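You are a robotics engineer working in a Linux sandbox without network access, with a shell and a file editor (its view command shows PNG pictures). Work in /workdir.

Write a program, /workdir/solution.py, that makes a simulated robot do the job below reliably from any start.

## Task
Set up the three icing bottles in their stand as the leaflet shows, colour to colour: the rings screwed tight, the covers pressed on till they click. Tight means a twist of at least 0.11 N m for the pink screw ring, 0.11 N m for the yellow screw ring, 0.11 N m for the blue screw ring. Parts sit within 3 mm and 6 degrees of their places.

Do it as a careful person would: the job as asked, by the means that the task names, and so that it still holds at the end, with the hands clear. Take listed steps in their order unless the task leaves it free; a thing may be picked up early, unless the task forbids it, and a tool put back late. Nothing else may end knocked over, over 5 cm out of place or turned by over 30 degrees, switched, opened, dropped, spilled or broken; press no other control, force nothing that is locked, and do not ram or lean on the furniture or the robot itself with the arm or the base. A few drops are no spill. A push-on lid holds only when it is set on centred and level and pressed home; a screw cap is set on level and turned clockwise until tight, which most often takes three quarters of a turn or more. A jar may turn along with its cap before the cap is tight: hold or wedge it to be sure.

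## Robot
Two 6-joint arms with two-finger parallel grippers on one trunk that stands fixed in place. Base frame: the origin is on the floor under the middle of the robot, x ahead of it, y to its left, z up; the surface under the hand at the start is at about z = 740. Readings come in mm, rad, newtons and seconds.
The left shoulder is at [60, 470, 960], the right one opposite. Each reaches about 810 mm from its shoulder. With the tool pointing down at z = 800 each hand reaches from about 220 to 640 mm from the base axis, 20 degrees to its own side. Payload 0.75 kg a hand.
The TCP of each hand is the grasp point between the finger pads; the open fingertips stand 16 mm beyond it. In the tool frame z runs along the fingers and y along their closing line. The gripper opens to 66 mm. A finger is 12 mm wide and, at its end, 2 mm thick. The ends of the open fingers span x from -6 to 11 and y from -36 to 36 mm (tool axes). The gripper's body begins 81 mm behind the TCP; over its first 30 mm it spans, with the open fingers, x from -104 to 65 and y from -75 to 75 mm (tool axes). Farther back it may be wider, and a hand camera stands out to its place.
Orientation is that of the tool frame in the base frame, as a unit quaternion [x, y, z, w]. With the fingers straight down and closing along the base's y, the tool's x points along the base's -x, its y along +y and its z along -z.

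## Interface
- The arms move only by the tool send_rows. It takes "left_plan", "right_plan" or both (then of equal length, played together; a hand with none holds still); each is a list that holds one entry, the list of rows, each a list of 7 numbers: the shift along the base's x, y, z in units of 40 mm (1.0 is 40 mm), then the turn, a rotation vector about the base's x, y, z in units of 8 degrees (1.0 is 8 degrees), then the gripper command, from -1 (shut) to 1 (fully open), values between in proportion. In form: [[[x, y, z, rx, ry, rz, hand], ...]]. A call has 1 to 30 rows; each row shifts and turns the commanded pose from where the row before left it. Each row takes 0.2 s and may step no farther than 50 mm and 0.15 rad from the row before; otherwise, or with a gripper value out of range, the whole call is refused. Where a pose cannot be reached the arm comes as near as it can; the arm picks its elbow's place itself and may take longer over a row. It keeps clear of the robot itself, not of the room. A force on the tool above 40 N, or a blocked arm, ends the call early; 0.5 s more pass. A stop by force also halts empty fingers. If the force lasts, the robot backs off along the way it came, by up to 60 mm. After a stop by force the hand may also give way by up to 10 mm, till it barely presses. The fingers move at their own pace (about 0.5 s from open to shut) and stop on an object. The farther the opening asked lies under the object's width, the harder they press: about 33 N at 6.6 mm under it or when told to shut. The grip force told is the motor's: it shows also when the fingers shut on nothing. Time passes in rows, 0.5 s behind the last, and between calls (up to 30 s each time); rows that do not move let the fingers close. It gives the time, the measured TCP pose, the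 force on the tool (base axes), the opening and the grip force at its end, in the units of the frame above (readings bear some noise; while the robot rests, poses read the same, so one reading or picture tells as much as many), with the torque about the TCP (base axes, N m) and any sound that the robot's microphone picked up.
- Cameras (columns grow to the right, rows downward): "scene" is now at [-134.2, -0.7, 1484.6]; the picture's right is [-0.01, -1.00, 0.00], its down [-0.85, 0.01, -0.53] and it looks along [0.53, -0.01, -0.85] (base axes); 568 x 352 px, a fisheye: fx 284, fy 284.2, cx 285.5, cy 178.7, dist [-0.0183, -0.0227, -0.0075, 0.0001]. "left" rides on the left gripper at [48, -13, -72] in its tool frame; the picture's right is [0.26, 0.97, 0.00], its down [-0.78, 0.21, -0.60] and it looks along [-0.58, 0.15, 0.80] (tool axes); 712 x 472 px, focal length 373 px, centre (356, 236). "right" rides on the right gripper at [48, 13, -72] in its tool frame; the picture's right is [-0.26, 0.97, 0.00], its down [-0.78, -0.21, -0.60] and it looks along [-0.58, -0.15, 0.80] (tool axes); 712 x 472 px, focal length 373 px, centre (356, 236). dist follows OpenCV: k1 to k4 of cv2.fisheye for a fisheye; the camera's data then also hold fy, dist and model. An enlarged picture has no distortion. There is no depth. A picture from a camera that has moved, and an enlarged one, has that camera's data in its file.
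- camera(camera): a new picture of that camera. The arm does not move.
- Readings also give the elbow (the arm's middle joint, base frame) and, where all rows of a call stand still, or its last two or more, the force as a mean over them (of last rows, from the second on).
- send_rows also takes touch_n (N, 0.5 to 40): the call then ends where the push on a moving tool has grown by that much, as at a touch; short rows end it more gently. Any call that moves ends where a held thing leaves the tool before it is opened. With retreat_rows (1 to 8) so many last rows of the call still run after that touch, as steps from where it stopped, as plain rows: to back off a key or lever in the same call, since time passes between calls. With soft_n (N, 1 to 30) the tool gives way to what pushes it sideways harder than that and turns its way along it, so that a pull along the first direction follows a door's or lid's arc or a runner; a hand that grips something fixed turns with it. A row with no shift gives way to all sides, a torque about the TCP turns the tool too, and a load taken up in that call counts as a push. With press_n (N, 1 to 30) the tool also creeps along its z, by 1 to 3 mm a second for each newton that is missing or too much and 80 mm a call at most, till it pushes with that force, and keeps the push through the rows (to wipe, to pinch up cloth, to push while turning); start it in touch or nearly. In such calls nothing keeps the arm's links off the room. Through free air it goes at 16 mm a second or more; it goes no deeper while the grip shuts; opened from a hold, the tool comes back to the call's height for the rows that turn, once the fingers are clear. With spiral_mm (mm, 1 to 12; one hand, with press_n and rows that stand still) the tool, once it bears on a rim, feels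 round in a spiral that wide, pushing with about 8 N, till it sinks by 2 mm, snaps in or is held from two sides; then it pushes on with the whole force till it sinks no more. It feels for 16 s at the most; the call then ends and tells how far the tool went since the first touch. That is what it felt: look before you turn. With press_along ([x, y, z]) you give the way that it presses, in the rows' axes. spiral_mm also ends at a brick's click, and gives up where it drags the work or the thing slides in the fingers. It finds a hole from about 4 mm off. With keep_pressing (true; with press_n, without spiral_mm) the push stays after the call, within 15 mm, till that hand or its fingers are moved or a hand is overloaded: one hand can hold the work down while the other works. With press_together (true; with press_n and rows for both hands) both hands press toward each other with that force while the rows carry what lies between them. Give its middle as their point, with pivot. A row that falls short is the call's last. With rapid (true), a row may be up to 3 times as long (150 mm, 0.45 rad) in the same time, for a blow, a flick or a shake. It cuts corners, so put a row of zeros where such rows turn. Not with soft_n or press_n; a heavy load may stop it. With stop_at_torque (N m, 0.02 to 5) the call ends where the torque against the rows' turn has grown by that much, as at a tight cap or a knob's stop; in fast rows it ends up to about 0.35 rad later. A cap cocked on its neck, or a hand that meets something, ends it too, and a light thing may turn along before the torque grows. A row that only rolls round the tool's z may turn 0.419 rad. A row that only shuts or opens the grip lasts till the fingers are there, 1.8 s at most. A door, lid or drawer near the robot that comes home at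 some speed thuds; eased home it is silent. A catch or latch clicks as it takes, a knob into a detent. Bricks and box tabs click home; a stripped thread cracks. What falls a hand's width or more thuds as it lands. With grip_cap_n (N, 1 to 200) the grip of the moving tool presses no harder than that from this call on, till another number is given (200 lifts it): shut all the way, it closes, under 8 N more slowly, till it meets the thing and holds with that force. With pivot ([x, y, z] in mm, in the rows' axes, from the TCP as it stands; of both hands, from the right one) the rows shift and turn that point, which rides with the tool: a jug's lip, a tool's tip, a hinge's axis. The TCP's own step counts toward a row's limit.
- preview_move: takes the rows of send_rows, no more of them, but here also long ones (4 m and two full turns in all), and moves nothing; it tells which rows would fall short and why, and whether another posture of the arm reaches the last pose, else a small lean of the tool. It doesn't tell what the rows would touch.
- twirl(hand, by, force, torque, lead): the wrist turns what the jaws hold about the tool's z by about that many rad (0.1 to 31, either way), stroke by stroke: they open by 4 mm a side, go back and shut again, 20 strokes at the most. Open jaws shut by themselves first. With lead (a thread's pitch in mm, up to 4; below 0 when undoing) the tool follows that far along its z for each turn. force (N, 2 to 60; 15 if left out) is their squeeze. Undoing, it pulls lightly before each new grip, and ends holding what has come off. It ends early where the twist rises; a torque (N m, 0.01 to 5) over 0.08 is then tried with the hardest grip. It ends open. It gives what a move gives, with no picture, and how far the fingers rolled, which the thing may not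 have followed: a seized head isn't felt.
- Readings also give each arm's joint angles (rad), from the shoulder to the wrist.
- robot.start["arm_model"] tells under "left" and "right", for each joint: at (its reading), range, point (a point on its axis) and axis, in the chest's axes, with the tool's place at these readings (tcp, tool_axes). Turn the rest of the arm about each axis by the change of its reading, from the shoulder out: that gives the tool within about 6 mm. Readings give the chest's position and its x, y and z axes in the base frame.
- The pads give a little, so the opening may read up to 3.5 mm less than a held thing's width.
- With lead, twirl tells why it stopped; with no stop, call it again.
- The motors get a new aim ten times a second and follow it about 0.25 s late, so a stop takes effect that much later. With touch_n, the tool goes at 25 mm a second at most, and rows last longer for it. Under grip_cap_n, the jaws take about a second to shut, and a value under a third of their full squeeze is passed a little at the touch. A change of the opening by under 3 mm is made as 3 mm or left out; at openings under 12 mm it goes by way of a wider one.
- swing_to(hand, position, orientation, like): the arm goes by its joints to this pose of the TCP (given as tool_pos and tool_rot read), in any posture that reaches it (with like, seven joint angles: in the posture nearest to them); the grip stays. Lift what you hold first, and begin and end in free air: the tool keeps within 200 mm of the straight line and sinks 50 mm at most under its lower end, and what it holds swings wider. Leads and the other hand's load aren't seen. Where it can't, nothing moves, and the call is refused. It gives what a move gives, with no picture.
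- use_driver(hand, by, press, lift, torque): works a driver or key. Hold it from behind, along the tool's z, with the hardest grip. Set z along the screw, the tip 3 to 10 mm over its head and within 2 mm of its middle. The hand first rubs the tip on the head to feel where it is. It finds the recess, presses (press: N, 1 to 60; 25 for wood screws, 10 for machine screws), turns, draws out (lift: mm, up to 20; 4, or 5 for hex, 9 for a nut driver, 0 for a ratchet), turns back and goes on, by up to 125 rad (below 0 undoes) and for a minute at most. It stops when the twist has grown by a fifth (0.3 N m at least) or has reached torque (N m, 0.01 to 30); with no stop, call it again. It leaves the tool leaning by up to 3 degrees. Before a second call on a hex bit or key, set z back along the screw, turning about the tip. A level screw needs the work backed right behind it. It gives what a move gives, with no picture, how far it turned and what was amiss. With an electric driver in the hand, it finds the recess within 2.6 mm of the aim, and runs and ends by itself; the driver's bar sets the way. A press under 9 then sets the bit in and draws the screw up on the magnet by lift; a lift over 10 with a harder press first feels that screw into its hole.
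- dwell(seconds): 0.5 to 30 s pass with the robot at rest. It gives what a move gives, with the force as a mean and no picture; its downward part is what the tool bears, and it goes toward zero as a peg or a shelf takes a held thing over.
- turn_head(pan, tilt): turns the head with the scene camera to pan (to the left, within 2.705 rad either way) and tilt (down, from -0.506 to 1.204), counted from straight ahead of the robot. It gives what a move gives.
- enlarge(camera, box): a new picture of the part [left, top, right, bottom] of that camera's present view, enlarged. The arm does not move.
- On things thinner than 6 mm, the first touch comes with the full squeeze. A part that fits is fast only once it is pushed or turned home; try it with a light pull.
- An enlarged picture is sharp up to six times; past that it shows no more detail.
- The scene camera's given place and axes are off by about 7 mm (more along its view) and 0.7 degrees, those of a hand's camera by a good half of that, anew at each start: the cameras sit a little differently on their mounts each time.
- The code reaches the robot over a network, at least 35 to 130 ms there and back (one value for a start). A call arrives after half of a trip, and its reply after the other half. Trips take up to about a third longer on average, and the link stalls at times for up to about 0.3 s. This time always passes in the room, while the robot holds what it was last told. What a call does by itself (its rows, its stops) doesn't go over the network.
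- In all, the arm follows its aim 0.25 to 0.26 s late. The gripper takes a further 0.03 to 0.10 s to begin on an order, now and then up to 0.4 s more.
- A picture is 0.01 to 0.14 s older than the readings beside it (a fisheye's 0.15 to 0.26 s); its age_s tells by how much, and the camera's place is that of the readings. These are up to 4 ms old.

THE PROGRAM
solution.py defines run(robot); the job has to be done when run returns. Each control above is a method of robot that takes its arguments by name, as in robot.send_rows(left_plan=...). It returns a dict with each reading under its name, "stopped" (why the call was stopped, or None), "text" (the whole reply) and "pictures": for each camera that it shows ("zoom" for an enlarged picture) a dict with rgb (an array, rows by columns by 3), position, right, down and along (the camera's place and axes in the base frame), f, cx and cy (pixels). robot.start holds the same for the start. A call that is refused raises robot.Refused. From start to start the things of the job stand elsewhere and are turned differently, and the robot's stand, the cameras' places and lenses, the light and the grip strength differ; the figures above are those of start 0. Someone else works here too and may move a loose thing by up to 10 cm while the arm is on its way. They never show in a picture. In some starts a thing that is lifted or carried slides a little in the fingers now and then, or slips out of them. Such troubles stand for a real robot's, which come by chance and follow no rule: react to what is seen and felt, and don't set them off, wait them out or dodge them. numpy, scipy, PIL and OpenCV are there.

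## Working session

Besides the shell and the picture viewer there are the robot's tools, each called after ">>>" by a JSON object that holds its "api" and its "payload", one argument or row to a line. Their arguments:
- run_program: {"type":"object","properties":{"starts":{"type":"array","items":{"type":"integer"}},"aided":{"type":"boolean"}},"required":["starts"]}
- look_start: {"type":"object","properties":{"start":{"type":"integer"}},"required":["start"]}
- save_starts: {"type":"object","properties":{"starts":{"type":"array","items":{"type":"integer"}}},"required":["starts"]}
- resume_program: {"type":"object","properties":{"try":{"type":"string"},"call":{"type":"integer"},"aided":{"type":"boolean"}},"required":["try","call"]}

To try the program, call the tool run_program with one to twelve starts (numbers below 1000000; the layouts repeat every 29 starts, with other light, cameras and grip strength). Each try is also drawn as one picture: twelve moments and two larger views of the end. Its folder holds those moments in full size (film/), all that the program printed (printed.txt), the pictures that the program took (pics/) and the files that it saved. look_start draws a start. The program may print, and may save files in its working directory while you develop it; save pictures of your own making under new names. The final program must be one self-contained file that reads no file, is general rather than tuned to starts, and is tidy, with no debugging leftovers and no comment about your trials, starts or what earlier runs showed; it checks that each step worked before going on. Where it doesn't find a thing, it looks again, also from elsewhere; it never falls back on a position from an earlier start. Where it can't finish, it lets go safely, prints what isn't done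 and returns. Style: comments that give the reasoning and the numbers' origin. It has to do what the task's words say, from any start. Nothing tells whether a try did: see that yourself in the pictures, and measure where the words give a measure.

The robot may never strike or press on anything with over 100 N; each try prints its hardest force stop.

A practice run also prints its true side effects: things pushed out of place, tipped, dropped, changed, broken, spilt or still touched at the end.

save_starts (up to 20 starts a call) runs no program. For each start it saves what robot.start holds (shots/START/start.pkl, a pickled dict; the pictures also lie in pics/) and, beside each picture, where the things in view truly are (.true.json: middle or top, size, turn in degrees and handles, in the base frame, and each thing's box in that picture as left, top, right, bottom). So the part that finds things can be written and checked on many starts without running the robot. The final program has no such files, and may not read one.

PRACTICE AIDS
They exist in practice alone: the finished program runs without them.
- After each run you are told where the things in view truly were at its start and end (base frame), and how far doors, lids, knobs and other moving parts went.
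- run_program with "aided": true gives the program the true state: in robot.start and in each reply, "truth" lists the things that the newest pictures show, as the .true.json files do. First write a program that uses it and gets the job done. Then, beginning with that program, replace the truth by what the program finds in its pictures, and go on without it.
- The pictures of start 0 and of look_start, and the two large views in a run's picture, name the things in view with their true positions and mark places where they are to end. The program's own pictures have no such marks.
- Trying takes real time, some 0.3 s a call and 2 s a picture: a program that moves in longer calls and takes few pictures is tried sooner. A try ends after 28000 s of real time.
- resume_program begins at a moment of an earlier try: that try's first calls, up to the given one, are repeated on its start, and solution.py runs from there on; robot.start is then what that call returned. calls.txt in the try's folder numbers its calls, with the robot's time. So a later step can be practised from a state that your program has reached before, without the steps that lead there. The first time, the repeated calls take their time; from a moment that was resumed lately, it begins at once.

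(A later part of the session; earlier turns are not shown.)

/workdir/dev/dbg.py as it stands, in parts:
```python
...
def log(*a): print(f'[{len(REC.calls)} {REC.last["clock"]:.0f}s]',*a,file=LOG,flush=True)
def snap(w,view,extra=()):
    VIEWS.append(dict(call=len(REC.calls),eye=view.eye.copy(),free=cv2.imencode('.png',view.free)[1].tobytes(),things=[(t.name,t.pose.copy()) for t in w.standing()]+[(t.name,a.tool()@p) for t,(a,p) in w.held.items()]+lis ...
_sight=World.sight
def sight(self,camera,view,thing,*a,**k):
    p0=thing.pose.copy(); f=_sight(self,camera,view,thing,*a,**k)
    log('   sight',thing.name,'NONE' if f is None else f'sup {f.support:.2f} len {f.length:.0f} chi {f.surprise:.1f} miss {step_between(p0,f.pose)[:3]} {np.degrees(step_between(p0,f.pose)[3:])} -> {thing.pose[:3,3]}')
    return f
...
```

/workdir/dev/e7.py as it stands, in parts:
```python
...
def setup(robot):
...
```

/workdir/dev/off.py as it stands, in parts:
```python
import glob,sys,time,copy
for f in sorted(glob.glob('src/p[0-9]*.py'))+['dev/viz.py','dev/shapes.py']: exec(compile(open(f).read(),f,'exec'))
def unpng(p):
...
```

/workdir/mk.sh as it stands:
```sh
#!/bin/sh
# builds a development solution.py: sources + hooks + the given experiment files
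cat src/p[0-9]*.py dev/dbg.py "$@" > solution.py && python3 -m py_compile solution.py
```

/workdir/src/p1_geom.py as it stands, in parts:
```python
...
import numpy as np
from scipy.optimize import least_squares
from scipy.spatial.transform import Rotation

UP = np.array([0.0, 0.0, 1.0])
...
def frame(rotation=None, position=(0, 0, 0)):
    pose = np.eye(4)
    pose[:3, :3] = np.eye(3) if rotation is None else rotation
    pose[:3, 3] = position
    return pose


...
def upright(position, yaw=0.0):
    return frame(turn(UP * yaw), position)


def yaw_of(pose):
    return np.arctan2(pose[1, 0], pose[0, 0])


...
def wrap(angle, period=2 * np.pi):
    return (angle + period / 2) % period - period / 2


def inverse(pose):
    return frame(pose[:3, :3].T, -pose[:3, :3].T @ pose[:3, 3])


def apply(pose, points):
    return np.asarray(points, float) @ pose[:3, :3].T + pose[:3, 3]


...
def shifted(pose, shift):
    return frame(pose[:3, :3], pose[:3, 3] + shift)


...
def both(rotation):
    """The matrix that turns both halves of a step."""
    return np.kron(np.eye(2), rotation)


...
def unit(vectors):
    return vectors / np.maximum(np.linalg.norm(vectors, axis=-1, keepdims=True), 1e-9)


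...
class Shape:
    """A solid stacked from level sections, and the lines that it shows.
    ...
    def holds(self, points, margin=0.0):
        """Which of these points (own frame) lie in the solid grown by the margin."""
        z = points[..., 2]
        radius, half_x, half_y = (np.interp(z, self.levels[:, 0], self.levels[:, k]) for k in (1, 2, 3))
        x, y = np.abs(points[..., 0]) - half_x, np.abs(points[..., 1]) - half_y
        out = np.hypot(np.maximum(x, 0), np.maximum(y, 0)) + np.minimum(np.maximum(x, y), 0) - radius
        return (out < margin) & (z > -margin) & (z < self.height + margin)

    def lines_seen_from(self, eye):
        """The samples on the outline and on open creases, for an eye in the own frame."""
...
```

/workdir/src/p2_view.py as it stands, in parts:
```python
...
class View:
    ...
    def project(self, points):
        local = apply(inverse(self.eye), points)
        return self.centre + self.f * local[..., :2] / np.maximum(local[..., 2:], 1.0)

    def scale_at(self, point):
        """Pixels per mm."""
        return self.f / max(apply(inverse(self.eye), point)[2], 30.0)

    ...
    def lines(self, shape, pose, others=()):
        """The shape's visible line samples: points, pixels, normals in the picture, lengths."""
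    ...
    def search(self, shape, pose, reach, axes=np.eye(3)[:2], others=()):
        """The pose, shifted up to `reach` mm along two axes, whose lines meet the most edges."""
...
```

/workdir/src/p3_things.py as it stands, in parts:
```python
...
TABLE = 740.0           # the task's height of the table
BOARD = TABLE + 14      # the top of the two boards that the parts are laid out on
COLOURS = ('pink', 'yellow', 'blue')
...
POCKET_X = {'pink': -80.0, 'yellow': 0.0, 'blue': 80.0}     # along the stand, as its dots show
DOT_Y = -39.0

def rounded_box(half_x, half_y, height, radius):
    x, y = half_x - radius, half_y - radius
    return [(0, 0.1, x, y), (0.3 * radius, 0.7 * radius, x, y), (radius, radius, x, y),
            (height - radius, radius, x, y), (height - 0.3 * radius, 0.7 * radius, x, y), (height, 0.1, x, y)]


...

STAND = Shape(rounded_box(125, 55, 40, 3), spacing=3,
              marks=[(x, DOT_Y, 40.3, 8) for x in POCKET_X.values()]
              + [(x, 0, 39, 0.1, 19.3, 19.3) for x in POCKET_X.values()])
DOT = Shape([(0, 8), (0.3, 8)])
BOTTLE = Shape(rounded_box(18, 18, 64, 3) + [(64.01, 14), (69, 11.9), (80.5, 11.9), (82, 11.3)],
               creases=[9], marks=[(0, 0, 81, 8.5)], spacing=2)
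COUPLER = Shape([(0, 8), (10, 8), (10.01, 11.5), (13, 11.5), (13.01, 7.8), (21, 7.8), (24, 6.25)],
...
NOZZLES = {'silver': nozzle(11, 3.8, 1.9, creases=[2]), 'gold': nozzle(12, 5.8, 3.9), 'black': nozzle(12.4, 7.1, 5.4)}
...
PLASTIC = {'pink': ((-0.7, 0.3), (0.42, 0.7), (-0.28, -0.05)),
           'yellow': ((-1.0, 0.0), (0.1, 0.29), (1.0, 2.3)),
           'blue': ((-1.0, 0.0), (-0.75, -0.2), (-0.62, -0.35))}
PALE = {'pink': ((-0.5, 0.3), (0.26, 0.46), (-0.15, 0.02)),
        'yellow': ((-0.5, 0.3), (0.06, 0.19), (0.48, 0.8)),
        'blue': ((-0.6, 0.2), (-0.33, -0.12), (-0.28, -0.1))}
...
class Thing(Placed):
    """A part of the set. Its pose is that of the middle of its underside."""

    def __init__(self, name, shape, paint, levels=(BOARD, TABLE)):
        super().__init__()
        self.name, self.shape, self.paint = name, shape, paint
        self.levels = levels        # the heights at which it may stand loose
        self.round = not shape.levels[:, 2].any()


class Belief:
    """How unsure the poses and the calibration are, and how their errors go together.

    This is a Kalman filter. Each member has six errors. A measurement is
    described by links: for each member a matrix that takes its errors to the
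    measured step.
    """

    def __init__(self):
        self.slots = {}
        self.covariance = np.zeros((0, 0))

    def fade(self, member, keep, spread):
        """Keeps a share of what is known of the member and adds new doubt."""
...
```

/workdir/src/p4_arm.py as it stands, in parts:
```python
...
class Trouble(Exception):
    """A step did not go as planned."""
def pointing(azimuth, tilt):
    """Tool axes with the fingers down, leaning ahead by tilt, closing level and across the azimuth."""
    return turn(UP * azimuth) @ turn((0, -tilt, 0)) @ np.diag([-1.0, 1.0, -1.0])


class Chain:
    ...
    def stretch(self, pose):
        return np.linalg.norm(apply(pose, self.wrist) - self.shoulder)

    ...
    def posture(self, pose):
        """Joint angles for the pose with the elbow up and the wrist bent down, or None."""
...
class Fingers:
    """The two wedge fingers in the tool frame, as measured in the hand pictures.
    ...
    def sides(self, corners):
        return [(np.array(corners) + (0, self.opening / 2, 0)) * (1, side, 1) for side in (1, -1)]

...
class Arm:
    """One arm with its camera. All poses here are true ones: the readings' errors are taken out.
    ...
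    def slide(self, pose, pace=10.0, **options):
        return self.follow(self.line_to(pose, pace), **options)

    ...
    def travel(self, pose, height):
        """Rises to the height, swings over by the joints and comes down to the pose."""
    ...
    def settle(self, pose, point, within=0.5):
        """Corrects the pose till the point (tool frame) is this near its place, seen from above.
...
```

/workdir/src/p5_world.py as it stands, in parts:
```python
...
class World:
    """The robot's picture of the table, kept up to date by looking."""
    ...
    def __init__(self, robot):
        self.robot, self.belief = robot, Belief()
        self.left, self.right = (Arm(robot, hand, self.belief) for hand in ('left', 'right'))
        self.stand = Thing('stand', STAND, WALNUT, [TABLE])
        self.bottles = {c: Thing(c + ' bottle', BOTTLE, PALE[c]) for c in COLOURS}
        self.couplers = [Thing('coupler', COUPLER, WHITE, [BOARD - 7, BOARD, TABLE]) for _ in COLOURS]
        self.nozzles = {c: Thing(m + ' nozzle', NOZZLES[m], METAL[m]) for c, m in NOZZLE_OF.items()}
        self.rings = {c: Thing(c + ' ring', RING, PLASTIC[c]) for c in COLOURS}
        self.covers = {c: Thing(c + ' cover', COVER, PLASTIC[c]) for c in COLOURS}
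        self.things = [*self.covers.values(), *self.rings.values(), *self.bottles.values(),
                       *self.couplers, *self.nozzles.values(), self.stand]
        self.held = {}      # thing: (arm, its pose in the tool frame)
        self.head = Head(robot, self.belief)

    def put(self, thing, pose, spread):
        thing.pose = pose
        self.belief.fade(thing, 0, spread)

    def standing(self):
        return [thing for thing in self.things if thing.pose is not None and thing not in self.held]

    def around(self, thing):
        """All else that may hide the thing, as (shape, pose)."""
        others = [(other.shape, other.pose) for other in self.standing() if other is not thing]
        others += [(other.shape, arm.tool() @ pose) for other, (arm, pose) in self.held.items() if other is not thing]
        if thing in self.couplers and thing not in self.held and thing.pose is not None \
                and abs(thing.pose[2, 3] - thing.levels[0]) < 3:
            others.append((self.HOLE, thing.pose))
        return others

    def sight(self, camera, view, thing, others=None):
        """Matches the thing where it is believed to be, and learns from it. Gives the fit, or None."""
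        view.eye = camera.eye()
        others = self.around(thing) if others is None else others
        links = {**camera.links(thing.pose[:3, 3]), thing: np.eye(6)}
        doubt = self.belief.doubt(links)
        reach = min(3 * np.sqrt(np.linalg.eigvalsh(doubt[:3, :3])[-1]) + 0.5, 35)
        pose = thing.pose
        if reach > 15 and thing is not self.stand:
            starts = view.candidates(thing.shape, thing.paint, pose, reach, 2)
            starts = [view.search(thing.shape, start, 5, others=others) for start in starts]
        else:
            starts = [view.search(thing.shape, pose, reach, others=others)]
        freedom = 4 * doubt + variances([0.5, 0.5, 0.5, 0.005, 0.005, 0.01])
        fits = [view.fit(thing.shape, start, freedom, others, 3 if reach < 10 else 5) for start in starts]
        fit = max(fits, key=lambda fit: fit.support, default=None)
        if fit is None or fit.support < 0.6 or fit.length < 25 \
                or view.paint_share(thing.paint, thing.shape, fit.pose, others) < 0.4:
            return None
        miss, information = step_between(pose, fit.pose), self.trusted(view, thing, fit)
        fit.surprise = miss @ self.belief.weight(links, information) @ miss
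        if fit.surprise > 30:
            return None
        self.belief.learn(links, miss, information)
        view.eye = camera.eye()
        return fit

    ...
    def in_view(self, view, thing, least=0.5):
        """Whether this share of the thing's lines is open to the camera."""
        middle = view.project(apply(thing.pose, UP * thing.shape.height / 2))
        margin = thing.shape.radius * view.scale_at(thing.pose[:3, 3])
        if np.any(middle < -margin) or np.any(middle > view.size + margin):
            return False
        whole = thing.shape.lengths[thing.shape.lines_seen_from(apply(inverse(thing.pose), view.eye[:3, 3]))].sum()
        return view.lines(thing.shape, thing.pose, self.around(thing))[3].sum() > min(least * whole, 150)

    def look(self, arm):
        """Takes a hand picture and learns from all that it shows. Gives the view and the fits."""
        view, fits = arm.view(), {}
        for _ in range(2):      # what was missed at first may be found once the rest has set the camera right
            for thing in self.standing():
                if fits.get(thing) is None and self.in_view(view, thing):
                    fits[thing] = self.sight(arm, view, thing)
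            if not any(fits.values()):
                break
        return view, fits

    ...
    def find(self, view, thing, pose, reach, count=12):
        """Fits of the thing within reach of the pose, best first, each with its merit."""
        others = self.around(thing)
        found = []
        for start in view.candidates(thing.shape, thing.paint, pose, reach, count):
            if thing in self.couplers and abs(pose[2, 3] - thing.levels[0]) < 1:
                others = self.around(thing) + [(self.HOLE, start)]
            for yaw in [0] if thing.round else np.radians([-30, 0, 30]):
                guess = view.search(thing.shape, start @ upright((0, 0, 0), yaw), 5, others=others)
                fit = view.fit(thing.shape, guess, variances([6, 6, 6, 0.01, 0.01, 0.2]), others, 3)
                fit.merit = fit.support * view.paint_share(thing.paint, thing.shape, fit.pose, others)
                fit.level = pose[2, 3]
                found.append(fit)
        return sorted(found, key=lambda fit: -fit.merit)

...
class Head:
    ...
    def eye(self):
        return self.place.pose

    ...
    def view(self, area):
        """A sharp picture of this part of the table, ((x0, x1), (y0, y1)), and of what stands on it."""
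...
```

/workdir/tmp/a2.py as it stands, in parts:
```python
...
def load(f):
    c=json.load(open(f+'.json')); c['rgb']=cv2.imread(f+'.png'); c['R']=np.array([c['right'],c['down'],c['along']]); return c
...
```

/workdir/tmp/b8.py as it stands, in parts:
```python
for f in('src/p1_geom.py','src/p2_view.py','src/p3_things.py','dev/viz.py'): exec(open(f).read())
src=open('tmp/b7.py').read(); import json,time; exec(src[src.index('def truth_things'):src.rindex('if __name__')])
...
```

```bash
cd /workdir && python3 - <<'E'
import re
def sub(f,a,b,n=1):
    s=open(f).read(); assert s.count(a)>=1,(f,a); open(f,'w').write(s.replace(a,b,n) if n else s.replace(a,b))
sub('src/p1_geom.py','from scipy.optimize import least_squares\n','')
sub('dev/shapes.py','','from scipy.optimize import least_squares\n')
f='src/p3_things.py'
sub(f,'rounded_box(125, 55, 40, 3), spacing=3','rounded_box(125, 54.8, 40, 2.6), spacing=3')
sub(f,'(x, 0, 39, 0.1, 19.3, 19.3)','(x, 0, 39, 0.1, 18.9, 18.9)')
sub(f,'DOT_Y = -39.0','DOT_Y = -38.5')
sub(f,'''BOTTLE = Shape(rounded_box(18, 18, 64, 3) + [(64.01, 14), (69, 11.9), (80.5, 11.9), (82, 11.3)],
               creases=[9], marks=[(0, 0, 81, 8.5)], spacing=2)''','''BOTTLE = Shape(rounded_box(18, 18, 64.3, 4) + [(64.31, 14), (69, 11.7), (80.5, 11.7), (82, 11.3)],
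               creases=[9], marks=[(0, 0, 81, 8.1)], spacing=2)''')
sub(f,'''    """A part of the set. Its pose is that of the middle of its underside."""

    def __init__(self, name, shape, paint, levels=(BOARD, TABLE)):
        super().__init__()
        self.name, self.shape, self.paint = name, shape, paint
        self.levels = levels        # the heights at which it may stand loose
        self.round = not shape.levels[:, 2].any()
''','''    """A part of the set. Its pose is that of the middle of its underside.

    While an arm holds it, the pose is in that arm's tool frame.
    """

    def __init__(self, name, shape, paint, waist=None, levels=(BOARD, TABLE)):
        super().__init__()
        self.name, self.shape, self.paint = name, shape, paint
        self.waist = waist          # the height at which the fingers take it
        self.levels = levels        # the heights at which it may stand loose
        self.round = not shape.levels[:, 2].any()
        self.holder = None

    def place(self):
        return self.pose if self.holder is None else self.holder.tool() @ self.pose

    def width(self):
        levels = self.shape.levels
        return 2 * np.interp(self.waist, levels[:, 0], levels[:, 1] + levels[:, 3])
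''')
f='src/p5_world.py'
sub(f,"WALNUT, [TABLE])","WALNUT, levels=[TABLE])")
sub(f,"BOTTLE, PALE[c])","BOTTLE, PALE[c], 50)")
sub(f,"WHITE, [BOARD - 7","WHITE, 19, [BOARD - 7")
sub(f,"METAL[m])","METAL[m], 7.5)")
sub(f,"RING, PLASTIC[c])","RING, PLASTIC[c], 10)")
sub(f,"COVER, PLASTIC[c])","COVER, PLASTIC[c], 17)")
sub(f,"        self.held = {}      # thing: (arm, its pose in the tool frame)\n","")
sub(f,"thing.pose is not None and thing not in self.held]","thing.pose is not None and thing.holder is None]")
sub(f,'''        others = [(other.shape, other.pose) for other in self.standing() if other is not thing]
        others += [(other.shape, arm.tool() @ pose) for other, (arm, pose) in self.held.items() if other is not thing]
        if thing in self.couplers and thing not in self.held and thing.pose is not None \\
                and abs(thing.pose[2, 3] - thing.levels[0]) < 3:
            others.append((self.HOLE, thing.pose))
''','''        others = [(other.shape, other.place()) for other in self.things
                  if other is not thing and other.pose is not None]
        if thing in self.couplers and thing.pose is not None and abs(thing.place()[2, 3] - thing.levels[0]) < 3:
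            others.append((self.HOLE, thing.place()))
''')
sub(f,'''    def sight(self, camera, view, thing, others=None):''','''    def sight(self, camera, view, thing):''')
sub(f,'''        others = self.around(thing) if others is None else others
        links = {**camera.links(thing.pose[:3, 3]), thing: np.eye(6)}
        doubt = self.belief.doubt(links)
        reach = min(3 * np.sqrt(np.linalg.eigvalsh(doubt[:3, :3])[-1]) + 0.5, 35)
        pose = thing.pose
        if reach > 15 and thing is not self.stand:
''','''        others, pose = self.around(thing), thing.place()
        links = {**camera.links(pose[:3, 3]), thing: np.eye(6)}
        if thing.holder:
            links = {camera.mount: links[camera.mount], thing: both(camera.tool()[:3, :3])}
        doubt = self.belief.doubt(links)
        reach = min(3 * np.sqrt(np.linalg.eigvalsh(doubt[:3, :3])[-1]) + 0.5, 35)
        if thing.holder:
            starts = [view.search(thing.shape, pose, reach, camera.tool()[:3, [0, 2]].T, others)]
        elif reach > 15 and thing is not self.stand:
''')
sub(f,'''        middle = view.project(apply(thing.pose, UP * thing.shape.height / 2))
        margin = thing.shape.radius * view.scale_at(thing.pose[:3, 3])
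''','''        pose = thing.place()
        middle = view.project(apply(pose, UP * thing.shape.height / 2))
        margin = thing.shape.radius * view.scale_at(pose[:3, 3])
''')
sub(f,'''lines_seen_from(apply(inverse(thing.pose), view.eye[:3, 3]))].sum()
        return view.lines(thing.shape, thing.pose,''','''lines_seen_from(apply(inverse(pose), view.eye[:3, 3]))].sum()
        return view.lines(thing.shape, pose,''')
sub(f,'''            for thing in self.standing():
                if fits.get(thing) is None and self.in_view(view, thing):
''','''            for thing in [thing for thing in self.things if thing.holder is arm] + self.standing():
                if fits.get(thing) is None and self.in_view(view, thing, 0.3):
''')
sub(f,'''            if thing in self.couplers and abs(pose[2, 3] - thing.levels[0]) < 1:
''','''            middle = apply(start, UP * thing.shape.height / 2)
            if any(other.shape.holds(apply(inverse(other.pose), middle), 5)
                   for other in self.standing() if other not in (thing, self.stand)):
                continue
            if thing in self.couplers and abs(pose[2, 3] - thing.levels[0]) < 1:
''')
f='dev/dbg.py'
sub(f,'''things=[(t.name,t.pose.copy()) for t in w.standing()]+[(t.name,a.tool()@p) for t,(a,p) in w.held.items()]+list(extra)))''','''grey=view.grey,held=[t.name for t in w.things if t.holder],things=[(t.name,t.place().copy()) for t in w.things if t.pose is not None]+list(extra)))''')
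sub(f,"p0=thing.pose.copy();","p0=thing.place().copy();")
sub(f,"log('   sight',thing.name,","log('   sight',thing.name,'HELD' if thing.holder else '',")
E
cat > src/p6_hands.py <<'E'


# ---------------------------------------------------------------- taking and setting down

PINCH = np.array([3.0, 0, 12])      # the middle of the pads' ends, in the tool frame


def hand_points(opening):
    """Points on the outside of the fingers, the camera and the gripper's body, in the tool frame."""
    wedge = np.reshape(Fingers(opening).sides(Fingers.WEDGE), (2, 2, 4, 3))
    along = [tip + (root - tip) * share for tip, root in wedge for share in np.linspace(0, 1, 9)]
    camera = itertools.product((30, 55, 80), (-35, 0, 35), (-52,))
    body = itertools.product(np.linspace(-104, 65, 7), np.linspace(-75, 75, 7), (-81,))
    return np.vstack([*along, *Fingers(opening).sides(Fingers.KNUCKLE), list(camera), list(body)])


class Handler:
    """One arm at work on the things."""
    ROOM = 22       # mm by which the fingers open wider than the part

    def __init__(self, world, arm):
        self.world, self.arm = world, arm

    # ---- planning

    def is_clear(self, tool, thing, opening):
        points = apply(tool, hand_points(opening))
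        return points[:, 2].min() > TABLE + 1 and not any(
            other.shape.holds(apply(inverse(other.pose), points), 1.0).any()
            for other in self.world.standing() if other is not thing)

    def grasp_at(self, thing, pose, tilt, opening):
        """The handiest tool pose with this tilt that holds the thing at the pose, and its cost."""
        chain = self.arm.chain
        bearing = chain.bearing(pose[:3, 3])
        swings = np.radians(np.arange(-90, 91, 15)) if thing.round \
            else wrap(yaw_of(pose) + np.arange(4) * np.pi / 2 - bearing)
        for swing in sorted(swings, key=abs):
            axes = pointing(bearing + swing, tilt)
            tool = frame(axes, apply(pose, UP * thing.waist) - axes @ PINCH)
            above = shifted(tool, UP * 50)
            if all(chain.posture(p) is not None for p in (tool, above)) and self.is_clear(tool, thing, opening):
                return tool, np.degrees(abs(swing)) / 10 + max(chain.stretch(above) - 565, 0) / 2
        return None, np.inf

    def plan(self, thing, seat):
        """Where to take the thing so that the same hold also brings it upright to the seat."""
        plans = []
        for tilt in range(0, 45, 4):
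            tool, cost = self.grasp_at(thing, thing.pose, np.radians(tilt), thing.width() + self.ROOM)
            cost += self.grasp_at(thing, seat, np.radians(tilt), thing.width() + 10)[1] + tilt
            plans.append((cost, tool))
        cost, tool = min(plans, key=lambda plan: plan[0])
        if cost == np.inf:
            raise Trouble(f'the {self.arm.hand} hand finds no way to take the {thing.name}')
        return tool

    def cruise(self):
        """A height of the TCP at which the hand and its load pass over everything."""
        tops = [thing.pose[2, 3] + thing.shape.height for thing in self.world.standing()]
        return max(tops) + 20 + max([20] + [thing.waist + 14 for thing in self.world.things
                                            if thing.holder is self.arm])

    # ---- taking

    def pick(self, thing, seat):
        world, arm = self.world, self.arm
        arm.asked_opening = min(thing.width() + self.ROOM, 66)
        tool = self.plan(thing, seat)
        hover = UP * (thing.shape.height - thing.waist + 18)
        arm.travel(shifted(tool, hover), self.cruise())
        world.belief.fade(thing, 1, [2, 2, 0, 0, 0, 0.05])
        if not world.look(arm)[1].get(thing):
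            raise Trouble(f'the {thing.name} is not where it was')
        tool = self.plan(thing, seat)
        arm.settle(shifted(tool, hover), PINCH, 1.5)
        arm.slide(tool, 8)
        arm.settle(tool, PINCH, 0.7)
        world.look(arm)
        arm.grip(0)
        if abs(arm.opening + 1 - thing.width()) > 4:
            raise Trouble(f'the fingers have missed the {thing.name}')
        held = inverse(arm.tool()) @ thing.pose
        held[1, 3] -= apply(held, UP * thing.waist)[1]
        thing.holder = arm
        world.put(thing, held, [0.7, 0.4, 0.7, 0.02, 0.02, 0.02])
        arm.slide(shifted(arm.tool(), UP * 35), 8)
        if not world.look(arm)[1].get(thing):
            raise Trouble(f'the {thing.name} is not in the hand')

    # ---- setting down

    def tool_for(self, thing, seat):
        """The tool pose that brings the held thing to the seat."""
        tilt = np.arccos(abs(thing.pose[2, 2]))
        wish = self.grasp_at(thing, seat, tilt, thing.width() + 10)[0]
        if wish is None:
            raise Trouble(f'the {self.arm.hand} hand finds no way to set the {thing.name} in its place')
        yaw = yaw_of(wish @ thing.pose)
        if not thing.round:
            yaw += wrap(yaw_of(seat) - yaw, np.pi / 2)
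        return upright(seat[:3, 3], yaw) @ inverse(thing.pose)

    def release(self, thing):
        arm = self.arm
        pose, thing.holder = thing.place(), None
        self.world.put(thing, pose, [0.7, 0.7, 1.5, 0.02, 0.02, 0.03])
        arm.grip(min(thing.width() + 12, 66))
        arm.slide(shifted(arm.tool(), UP * (thing.shape.height - thing.waist + 15)), 8)
E
cat >> dev/dbg.py <<'E'
import io
class _P(pickle.Pickler):
    def persistent_id(s,o):
        if isinstance(o,Rec): return ('rec',)
        if isinstance(o,type) and globals().get(o.__name__) is o and o.__module__==World.__module__: return ('g',o.__name__)
        if isinstance(o,Shape):
            for k,v in globals().items():
                if v is o and k.isupper(): return ('g',k)
            for k,v in NOZZLES.items():
                if v is o: return ('n',k)
class _U(pickle.Unpickler):
    def persistent_load(s,p): return REC if p[0]=='rec' else globals()[p[1]] if p[0]=='g' else NOZZLES[p[1]]
BASE=[0]
def ckpt(o,tag=''):
    n=BASE[0]+len(REC.calls); _P(open(f'ck{n}.pkl','wb')).dump(o); log('CHECKPOINT',n,tag)
def restore(run,n):
    BASE[0]=n; return _U(open(f'/workdir/runs/{run}/ck{n}.pkl','rb')).load()
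def truth(*names):
    for t in REC.calls[-1][2].get('truth') or []:
        if any(n in t['name'] for n in names): log('   TRUTH',t['name'],t['centre'],'yaw',t['yaw'],'tilt',t['tilt'],t['foot_top_z'],{k:v for k,v in t.items() if k not in('name','centre','yaw','tilt','foot_top_z','size','box')} or '')
_grip=Arm.grip
def grip(self,o,**k):
    r=_grip(self,o,**k); log(' grip',o,'->',self.opening,r[self.hand+'_grip_force'],'F',r[self.hand+'_force'],'at',self.tool()[:3,3],r['stopped'] or '',r.get('sound','')); return r
Arm.grip=grip
E
sed -n '1,/^    return w/p' dev/e7.py > dev/setup.py
cat > dev/e8.py <<'E'
def insert(h,thing,seat_of,entry,targets,tag):
    w,arm=h.world,h.arm
    tool=h.tool_for(thing,seat_of()); back=unit(tool[:3,0]*(1,1,0))
    arm.travel(shifted(tool,UP*(entry+14)+back*28),h.cruise())
    for t in targets: w.belief.fade(t,1,[.7,.7,.1,0,0,.002])
    w.belief.fade(thing,1,[.3,.1,.3,.005,.01,.005])
    w.look(arm); truth(*tag)
    tool=h.tool_for(thing,seat_of()); foot=thing.pose[:3,3]
    arm.slide(shifted(tool,UP*(entry+14)),10); arm.slide(shifted(tool,UP*(entry+5)),5)
    w.look(arm); tool=h.tool_for(thing,seat_of()); foot=thing.pose[:3,3]
    arm.settle(shifted(tool,UP*(entry+4)),foot,0.4); w.look(arm); truth(*tag); log('held',thing.pose[:3,3],'at',thing.place()[:3,3],'seat',seat_of()[:3,3]); ckpt(w,'above '+thing.name)
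    for z in (entry-4,0,-5,-10):
        arm.slide(shifted(tool,UP*z),3); log('   foot z',thing.place()[:3,3]-seat_of()[:3,3])
    w.look(arm); truth(*tag)
    arm.slide(shifted(arm.tool(),UP*0.1),3)
    h.release(thing); w.look(arm); truth(*tag); log('now',thing.pose[:3,3])
def main(robot):
    w=setup(robot); ckpt(w,'setup'); h=Handler(w,w.left)
    for c in COLOURS:
        b=w.bottles[c]; seat=lambda: w.stand.pose@upright((POCKET_X[c],0,15))
        h.pick(b,seat()); truth(c+' icing'); log('held',b.pose[:3,3])
        insert(h,b,seat,25,[w.stand],[c+' icing','stand']); ckpt(w,'placed '+b.name)
    for c,t in zip(COLOURS,w.couplers):
        b=w.bottles[c]; seat=lambda: upright(apply(b.pose,UP*72))
        h.pick(t,seat()); truth('coupler'); log('held',t.pose[:3,3])
        insert(h,t,seat,10,[b],[c+' icing','coupler']); ckpt(w,'placed coupler')
E
./mk.sh dev/setup.py dev/e8.py
```

```text
(no output)
```

>>> {"api": "run_program", "payload": {
  "starts": [0],
  "aided": true
}}

```text
start 0: the program ran to its end; ended at 287 s after 231 calls; force stops 0; side effects: ib coupler2 is still touched; picture: runs/011_start0/film.png
truly, at the start (base frame, mm): bottle stand middle [525.0, 107.0, 760.0], turned -98.0 degrees; pink icing bottle middle [605.0, 407.0, 795.0], turned -96.0 degrees; white coupler middle [497.0, 488.0, 759.0], turned -96.0 degrees; silver nozzle middle [473.0, -243.0, 771.0], turned -90.0 degrees; yellow icing bottle middle [598.0, 338.0, 795.0], turned -96.0 degrees; white coupler middle [490.0, 419.0, 759.0], turned -96.0 degrees; gold nozzle middle [473.0, -103.0, 771.0], turned -90.0 degrees; blue icing bottle middle [611.0, 477.0, 795.0], turned -96.0 degrees; white coupler middle [483.0, 349.0, 759.0], turned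 -96.0 degrees; black nozzle middle [473.0, -173.0, 771.0], turned -90.0 degrees; pink screw ring middle [548.0, -103.0, 767.0], turned 90.0 degrees; pink nozzle cover middle [623.0, -173.0, 772.0], turned 90.0 degrees; yellow screw ring middle [548.0, -173.0, 767.0], turned 90.0 degrees; yellow nozzle cover middle [623.0, -243.0, 772.0], turned 90.0 degrees; blue screw ring middle [548.0, -243.0, 767.0], turned 90.0 degrees; blue nozzle cover middle [623.0, -103.0, 772.0], turned 90.0 degrees
truly, at the end (base frame, mm): bottle stand middle [525.0, 107.0, 760.0], turned -98.0 degrees; pink icing bottle middle [535.0, 186.0, 795.0], turned -98.0 degrees; white coupler middle [536.0, 186.0, 838.0], turned -132.0 degrees; silver nozzle middle [473.0, -243.0, 771.0], turned -90.0 degrees; yellow icing bottle middle [525.0, 107.0, 795.0], turned -98.0 degrees; gold nozzle middle [473.0, -103.0, 771.0], turned -90.0 degrees; blue icing bottle middle [514.0, 28.0, 795.0], turned -99.0 degrees; white coupler middle [483.0, 349.0, 760.0], turned -96.0 degrees; black nozzle middle [473.0, -173.0, 771.0], turned -90.0 degrees; pink screw ring middle [548.0, -103.0, 767.0], turned 90.0 degrees; pink nozzle cover middle [623.0, -173.0, 772.0], turned 90.0 degrees; yellow screw ring middle [548.0, -173.0, 767.0], turned 90.0 degrees; yellow nozzle cover middle [623.0, -243.0, 772.0], turned 90.0 degrees; blue screw ring middle [548.0, -243.0, 767.0], turned 90.0 degrees; blue nozzle cover middle [623.0, -103.0, 772.0], turned 90.0 degrees; bottle board middle [550.0, 413.0, 747.0], turned -96.0 degrees
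Traceback (most recent call last):
  File "solution.py", line 1188, in run
    try: main(REC)
         ~~~~^^^^^
  File "solution.py", line 1255, in main
    h.pick(t,seat()); truth('coupler'); log('held',t.pose[:3,3])
    ~~~~~~^^^^^^^^^^
  File "solution.py", line 1116, in pick
    raise Trouble(f'the fingers have missed the {thing.name}')
<run_path>.Trouble: the fingers have missed the coupler
Traceback (most recent call last):
  File "solution.py", line 1188, in run
    try: main(REC)
         ~~~~^^^^^
  File "solution.py", line 1255, in main
    h.pick(t,seat()); truth('coupler'); log('held',t.pose[:3,3])
    ~~~~~~^^^^^^^^^^
  File "solution.py", line 1116, in pick
    raise Trouble(f'the fingers have missed the {thing.name}')
<run_path>.Trouble: the fingers have missed the coupler
```

```bash
cd /workdir; sed -n '/CHECKPOINT.*setup/,/placed pink/p' runs/011_start0/log.txt | grep -v 'sight \(white\|coupler\|blue\|yellow\)' | cut -c1-210 | sed 's/  */ /g'
```

```text
[48 82s] CHECKPOINT 48 setup
[49 87s] move left 21 at [603.71 409.1 850.18] err [ -4.27 1.92 -15.9 ] dq [-1 24 9 -6 -2 -4] w [ 2 19 5 4 5 3] F [-5.1, 0.3, 2.1] op 58.0 
[50 87s] sight pink bottle sup 0.84 len 391 chi 0.1 miss [-0.03 -0.07 -0.25] [ 0.01 -0.07 0.1 ] -> [604.92 407.43 754.07]
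[50 87s] look left [603.84 409.13 850.05] off [ 0.63 0.11 -0.15 -1.72 0.11 -1.69] play [-0.09 -0.23 -0.14 -0.67 0.27 0.05] mount [-2.82 1.89 1.2 ] [-0.41 -0.48 0.45]
[51 88s] move left 1 at [609.44 406.24 863.3 ] err [ 1.72 -1.19 -2.74] dq [ 1 15 -20 2 9 -5] w [ 2 22 3 3 3 3] F [1.0, 0.8, -2.7] op 58.0 
[52 89s] move left 1 at [609.79 406.4 869.87] err [ 1.59 -0.98 4.14] dq [ 1 -3 -9 2 4 -1] w [ 3 22 3 3 3 3] F [-1.3, 0.0, -3.2] op 58.0 
[53 90s] move left 1 at [609.78 407.46 870.34] err [1.67 0.06 4.19] dq [ 0 0 -14 -1 10 2] w [ 3 22 3 3 3 3] F [6.1, -0.6, -1.4] op 58.0 
[54 90s] move left 1 at [608.52 407.92 864.84] err [ 0.42 0.52 -1.35] dq [ -1 -1 6 0 -10 4] w [ 3 22 3 3 3 3] F [9.4, -0.7, -0.9] op 58.0 
[55 92s] move left 7 at [604.72 406.93 816.02] err [-3.23 -0.49 -0.05] dq [ 2 -9 18 -2 -4 4] w [ 3 22 3 3 3 3] F [2.1, -0.1, 1.4] op 58.0 
[56 93s] move left 1 at [608.97 408.44 815.56] err [ 1.2 1.01 -0.81] dq [ -3 0 3 2 -10 -4] w [ 2 22 3 3 3 3] F [-1.9, 0.7, 2.3] op 58.0 
[57 94s] move left 1 at [608. 407.97 815.65] err [ 0.2 0.53 -0.46] dq [-1 0 2 0 -4 -1] w [ 2 22 3 3 3 3] F [-5.6, 0.5, 0.4] op 58.0 
[58 94s] sight pink bottle sup 0.85 len 369 chi 0.3 miss [ 0.07 -0.41 0.1 ] [-0.02 -0.03 -0.11] -> [605.05 407.62 754.08]
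[58 94s] look left [607.98 407.88 815.37] off [ 0.62 0.12 -0.17 -1.7 0.12 -1.72] play [-0.24 -0.07 0.04 -0.97 0.45 0.11] mount [-2.82 1.89 1.2 ] [-0.41 -0.48 0.45]
[59 96s] grip 0 -> 35.2 32.7 F [-4.0, -0.5, 1.4] at [607.22 408. 815.42] 
[60 98s] move left 5 at [607.77 407.78 848.26] err [ 0.56 -0.22 -2.16] dq [ 0 7 -6 1 1 -4] w [ 2 23 3 3 3 3] F [-0.7, -0.1, -3.3] op 35.2 
[61 98s] sight pink bottle HELD sup 0.81 len 326 chi 0.4 miss [-0.38 -0.01 0.16] [-0.12 0.18 0.5 ] -> [ 2.75 0.17 61.26]
[61 98s] look left [607.7 407.28 848.35] off [ 0.62 0.12 -0.16 -1.7 0.11 -1.71] play [-0.1 -0.06 -0.05 -0.68 0. -0.09] mount [-2.82 1.89 1.22] [-0.42 -0.49 0.45]
[61 98s] TRUTH pink icing bottle [605.0, 407.0, 828.0] yaw -96.0 tilt 0 [787.0, 869.0] 
[61 98s] held [ 2.74 0.17 61.26]
[62 102s] move left 17 at [512.48 191.59 856.16] err [1.87 2.12 0.86] dq [ 2 2 -6 -20 6 5] w [ 2 23 3 3 3 3] F [1.5, -0.9, 0.8] op 35.2 
[63 102s] sight pink bottle HELD sup 0.81 len 328 chi 0.1 miss [-0.13 -0.06 0.07] [-0.05 0.07 -0.09] -> [ 2.82 0.14 61.23]
[63 102s] sight stand NONE
[63 102s] sight stand NONE
[63 102s] look left [511.89 191.24 855.21] off [ 0.62 0.12 -0.16 -1.7 0.11 -1.71] play [-0.01 -0.01 -0.01 -0.08 0. -0.01] mount [-2.82 1.89 1.22] [-0.42 -0.49 0.45]
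[63 102s] TRUTH bottle stand [525.0, 107.0, 760.0] yaw -98.0 tilt 0 [740.0, 780.0] 
[63 102s] TRUTH pink icing bottle [510.0, 192.0, 835.0] yaw -98.0 tilt 1 [794.0, 876.0] 
[64 104s] move left 3 at [535.48 186.72 852.16] err [-2.91 1. -3.13] dq [ 1 -5 19 0 -8 9] w [ 2 23 3 3 3 3] F [-8.2, 4.9, -0.8] op 35.2 
[65 104s] move left 2 at [539.91 186.27 846.83] err [1.53 0.55 0.55] dq [ -3 5 -11 3 7 -5] w [ 2 23 3 3 4 3] F [-6.8, 2.6, -0.9] op 35.2 
[66 104s] sight pink bottle HELD sup 0.82 len 328 chi 0.1 miss [-0.1 -0.02 0.04] [-0.02 0.08 0.05] -> [ 2.85 0.13 61.22]
[66 104s] sight stand NONE
[66 104s] sight stand NONE
[66 104s] look left [539.84 185.83 846.35] off [ 0.62 0.12 -0.16 -1.7 0.11 -1.71] play [-0. -0. -0. -0.03 0. -0. ] mount [-2.82 1.89 1.22] [-0.42 -0.49 0.45]
[67 106s] move left 1 at [540.47 185.51 846.39] err [ 1.8 -0.13 1.11] dq [-2 0 -3 2 -4 -3] w [ 2 23 3 3 4 3] F [-0.7, -0.3, -0.3] op 35.2 
[68 106s] move left 1 at [538.22 185.02 844.74] err [-0.43 -0.62 -0.51] dq [ 1 1 1 0 -1 0] w [ 2 23 3 3 5 3] F [2.2, -0.6, -0.1] op 35.2 
[69 107s] move left 1 at [538.68 186.18 846.17] err [0.05 0.6 0.96] dq [-1 2 -7 0 9 -2] w [ 2 23 3 3 5 3] F [-8.2, 4.4, -1.4] op 35.2 
[70 108s] move left 1 at [539.78 185.91 845.56] err [1.06 0.37 0.25] dq [ 0 1 -3 -4 0 -2] w [ 2 23 3 3 5 3] F [0.4, 1.0, 1.2] op 35.2 
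[71 109s] move left 1 at [538.54 185.27 841.52] err [-0.19 -0.19 -3.69] dq [ 0 1 10 1 -14 -2] w [ 2 23 3 3 5 3] F [3.5, -1.7, 0.5] op 35.2 
[72 110s] move left 1 at [537.79 185.09 845.98] err [-0.67 -0.59 0.74] dq [ 1 1 -5 2 7 -1] w [ 2 24 3 3 5 3] F [7.4, -4.0, -2.9] op 35.2 
[73 110s] sight pink bottle HELD sup 0.82 len 328 chi 0.0 miss [-0.05 -0.01 -0.01] [-0.01 0.04 0.06] -> [ 2.87 0.13 61.23]
[73 110s] sight stand NONE
[73 110s] sight stand NONE
[73 110s] look left [538.02 184.56 846.74] off [ 0.62 0.12 -0.16 -1.7 0.11 -1.71] play [-0. -0. -0. -0.02 0. -0. ] mount [-2.82 1.89 1.22] [-0.42 -0.49 0.45]
[73 110s] TRUTH bottle stand [525.0, 107.0, 760.0] yaw -98.0 tilt 0 [740.0, 780.0] 
[73 110s] TRUTH pink icing bottle [536.0, 185.0, 826.0] yaw -98.0 tilt 0 [785.0, 868.0] 
[73 110s] held [ 2.87 0.13 61.23] at [535.51 184.83 785.5 ] seat [536.09 186.08 755.03]
[73 110s] CHECKPOINT 73 above pink bottle
[74 112s] move left 4 at [539.42 185.87 838.78] err [1.02 0.15 1.5 ] dq [-2 -2 -1 3 -1 -4] w [ 2 24 3 3 4 3] F [0.0, -0.7, 4.0] op 35.2 
[74 112s] foot z [ 1.15 -0.11 22.49]
[75 114s] move left 8 at [537.92 186.24 815.47] err [-0.47 0.52 -0.81] dq [ 1 -5 13 -4 -12 -2] w [ 2 24 3 3 4 3] F [1.9, -0.4, 5.9] op 35.2 
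[75 114s] foot z [-0.15 0.59 -0.83]
[76 115s] move left 2 at [538.22 186.5 815.39] err [-0.17 0.78 4.11] dq [ -1 -12 9 0 -2 -2] w [ 2 24 3 2 4 3] F [-8.6, 5.2, 8.2] op 35.2 
[76 115s] foot z [ 0.04 0.62 -0.91]
[77 116s] move left 4 at [538.92 186.14 815.24] err [0.53 0.42 8.96] dq [ -1 -14 -5 0 16 -2] w [ 2 24 3 2 4 3] F [-11.9, 7.1, 18.3] op 35.2 
[77 116s] foot z [ 0.63 0.33 -1.05]
[78 116s] sight pink bottle HELD sup 0.78 len 251 chi 1.6 miss [-0.39 -0. 0.17] [ 0.02 0.36 -0.22] -> [ 2.93 0.12 61.2 ]
[78 116s] sight stand NONE
[78 116s] sight stand NONE
[78 116s] look left [538.81 185.81 814.89] off [ 0.62 0.12 -0.16 -1.7 0.12 -1.71] play [-0. -0. -0. -0.01 0. -0. ] mount [-2.82 1.89 1.23] [-0.42 -0.5 0.45]
[78 116s] TRUTH bottle stand [525.0, 107.0, 760.0] yaw -98.0 tilt 0 [740.0, 780.0] 
[78 116s] TRUTH pink icing bottle [536.0, 186.0, 795.0] yaw -98.0 tilt 0 [754.0, 836.0] 
[79 118s] move left 1 at [538.91 186.06 815.24] err [0.1 0.24 0.25] dq [ 0 0 0 -1 0 -1] w [ 2 24 3 2 4 3] F [-11.7, 7.1, 19.9] op 35.2 
[80 118s] grip 48.0 -> 48.2 0.0 F [1.5, 0.2, 1.6] at [539.46 185.05 802.18] 
[81 120s] move left 6 at [539.07 185.2 850.03] err [-0.39 0.16 0.85] dq [ 0 6 -15 0 19 1] w [ 2 25 3 2 3 3] F [-1.1, -0.2, -1.9] op 48.2 
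[82 120s] sight pink bottle sup 0.80 len 315 chi 0.3 miss [-0.47 -0.4 0.52] [ 0.04 -0.2 0.12] -> [536.52 186.26 754.39]
[82 120s] sight stand NONE
[82 120s] sight stand NONE
[82 120s] look left [539.28 185.16 849.81] off [ 0.59 0.13 -0.18 -1.7 0.12 -1.73] play [-0.07 0.04 0. -0.27 -0.15 -0.01] mount [-2.82 1.89 1.23] [-0.42 -0.5 0.45]
[82 120s] TRUTH bottle stand [525.0, 107.0, 760.0] yaw -98.0 tilt 0 [740.0, 780.0] 
[82 120s] TRUTH pink icing bottle [536.0, 186.0, 795.0] yaw -98.0 tilt 0 [754.0, 836.0] 
[82 120s] now [536.52 186.26 754.39]
[82 120s] CHECKPOINT 82 placed pink bottle
```

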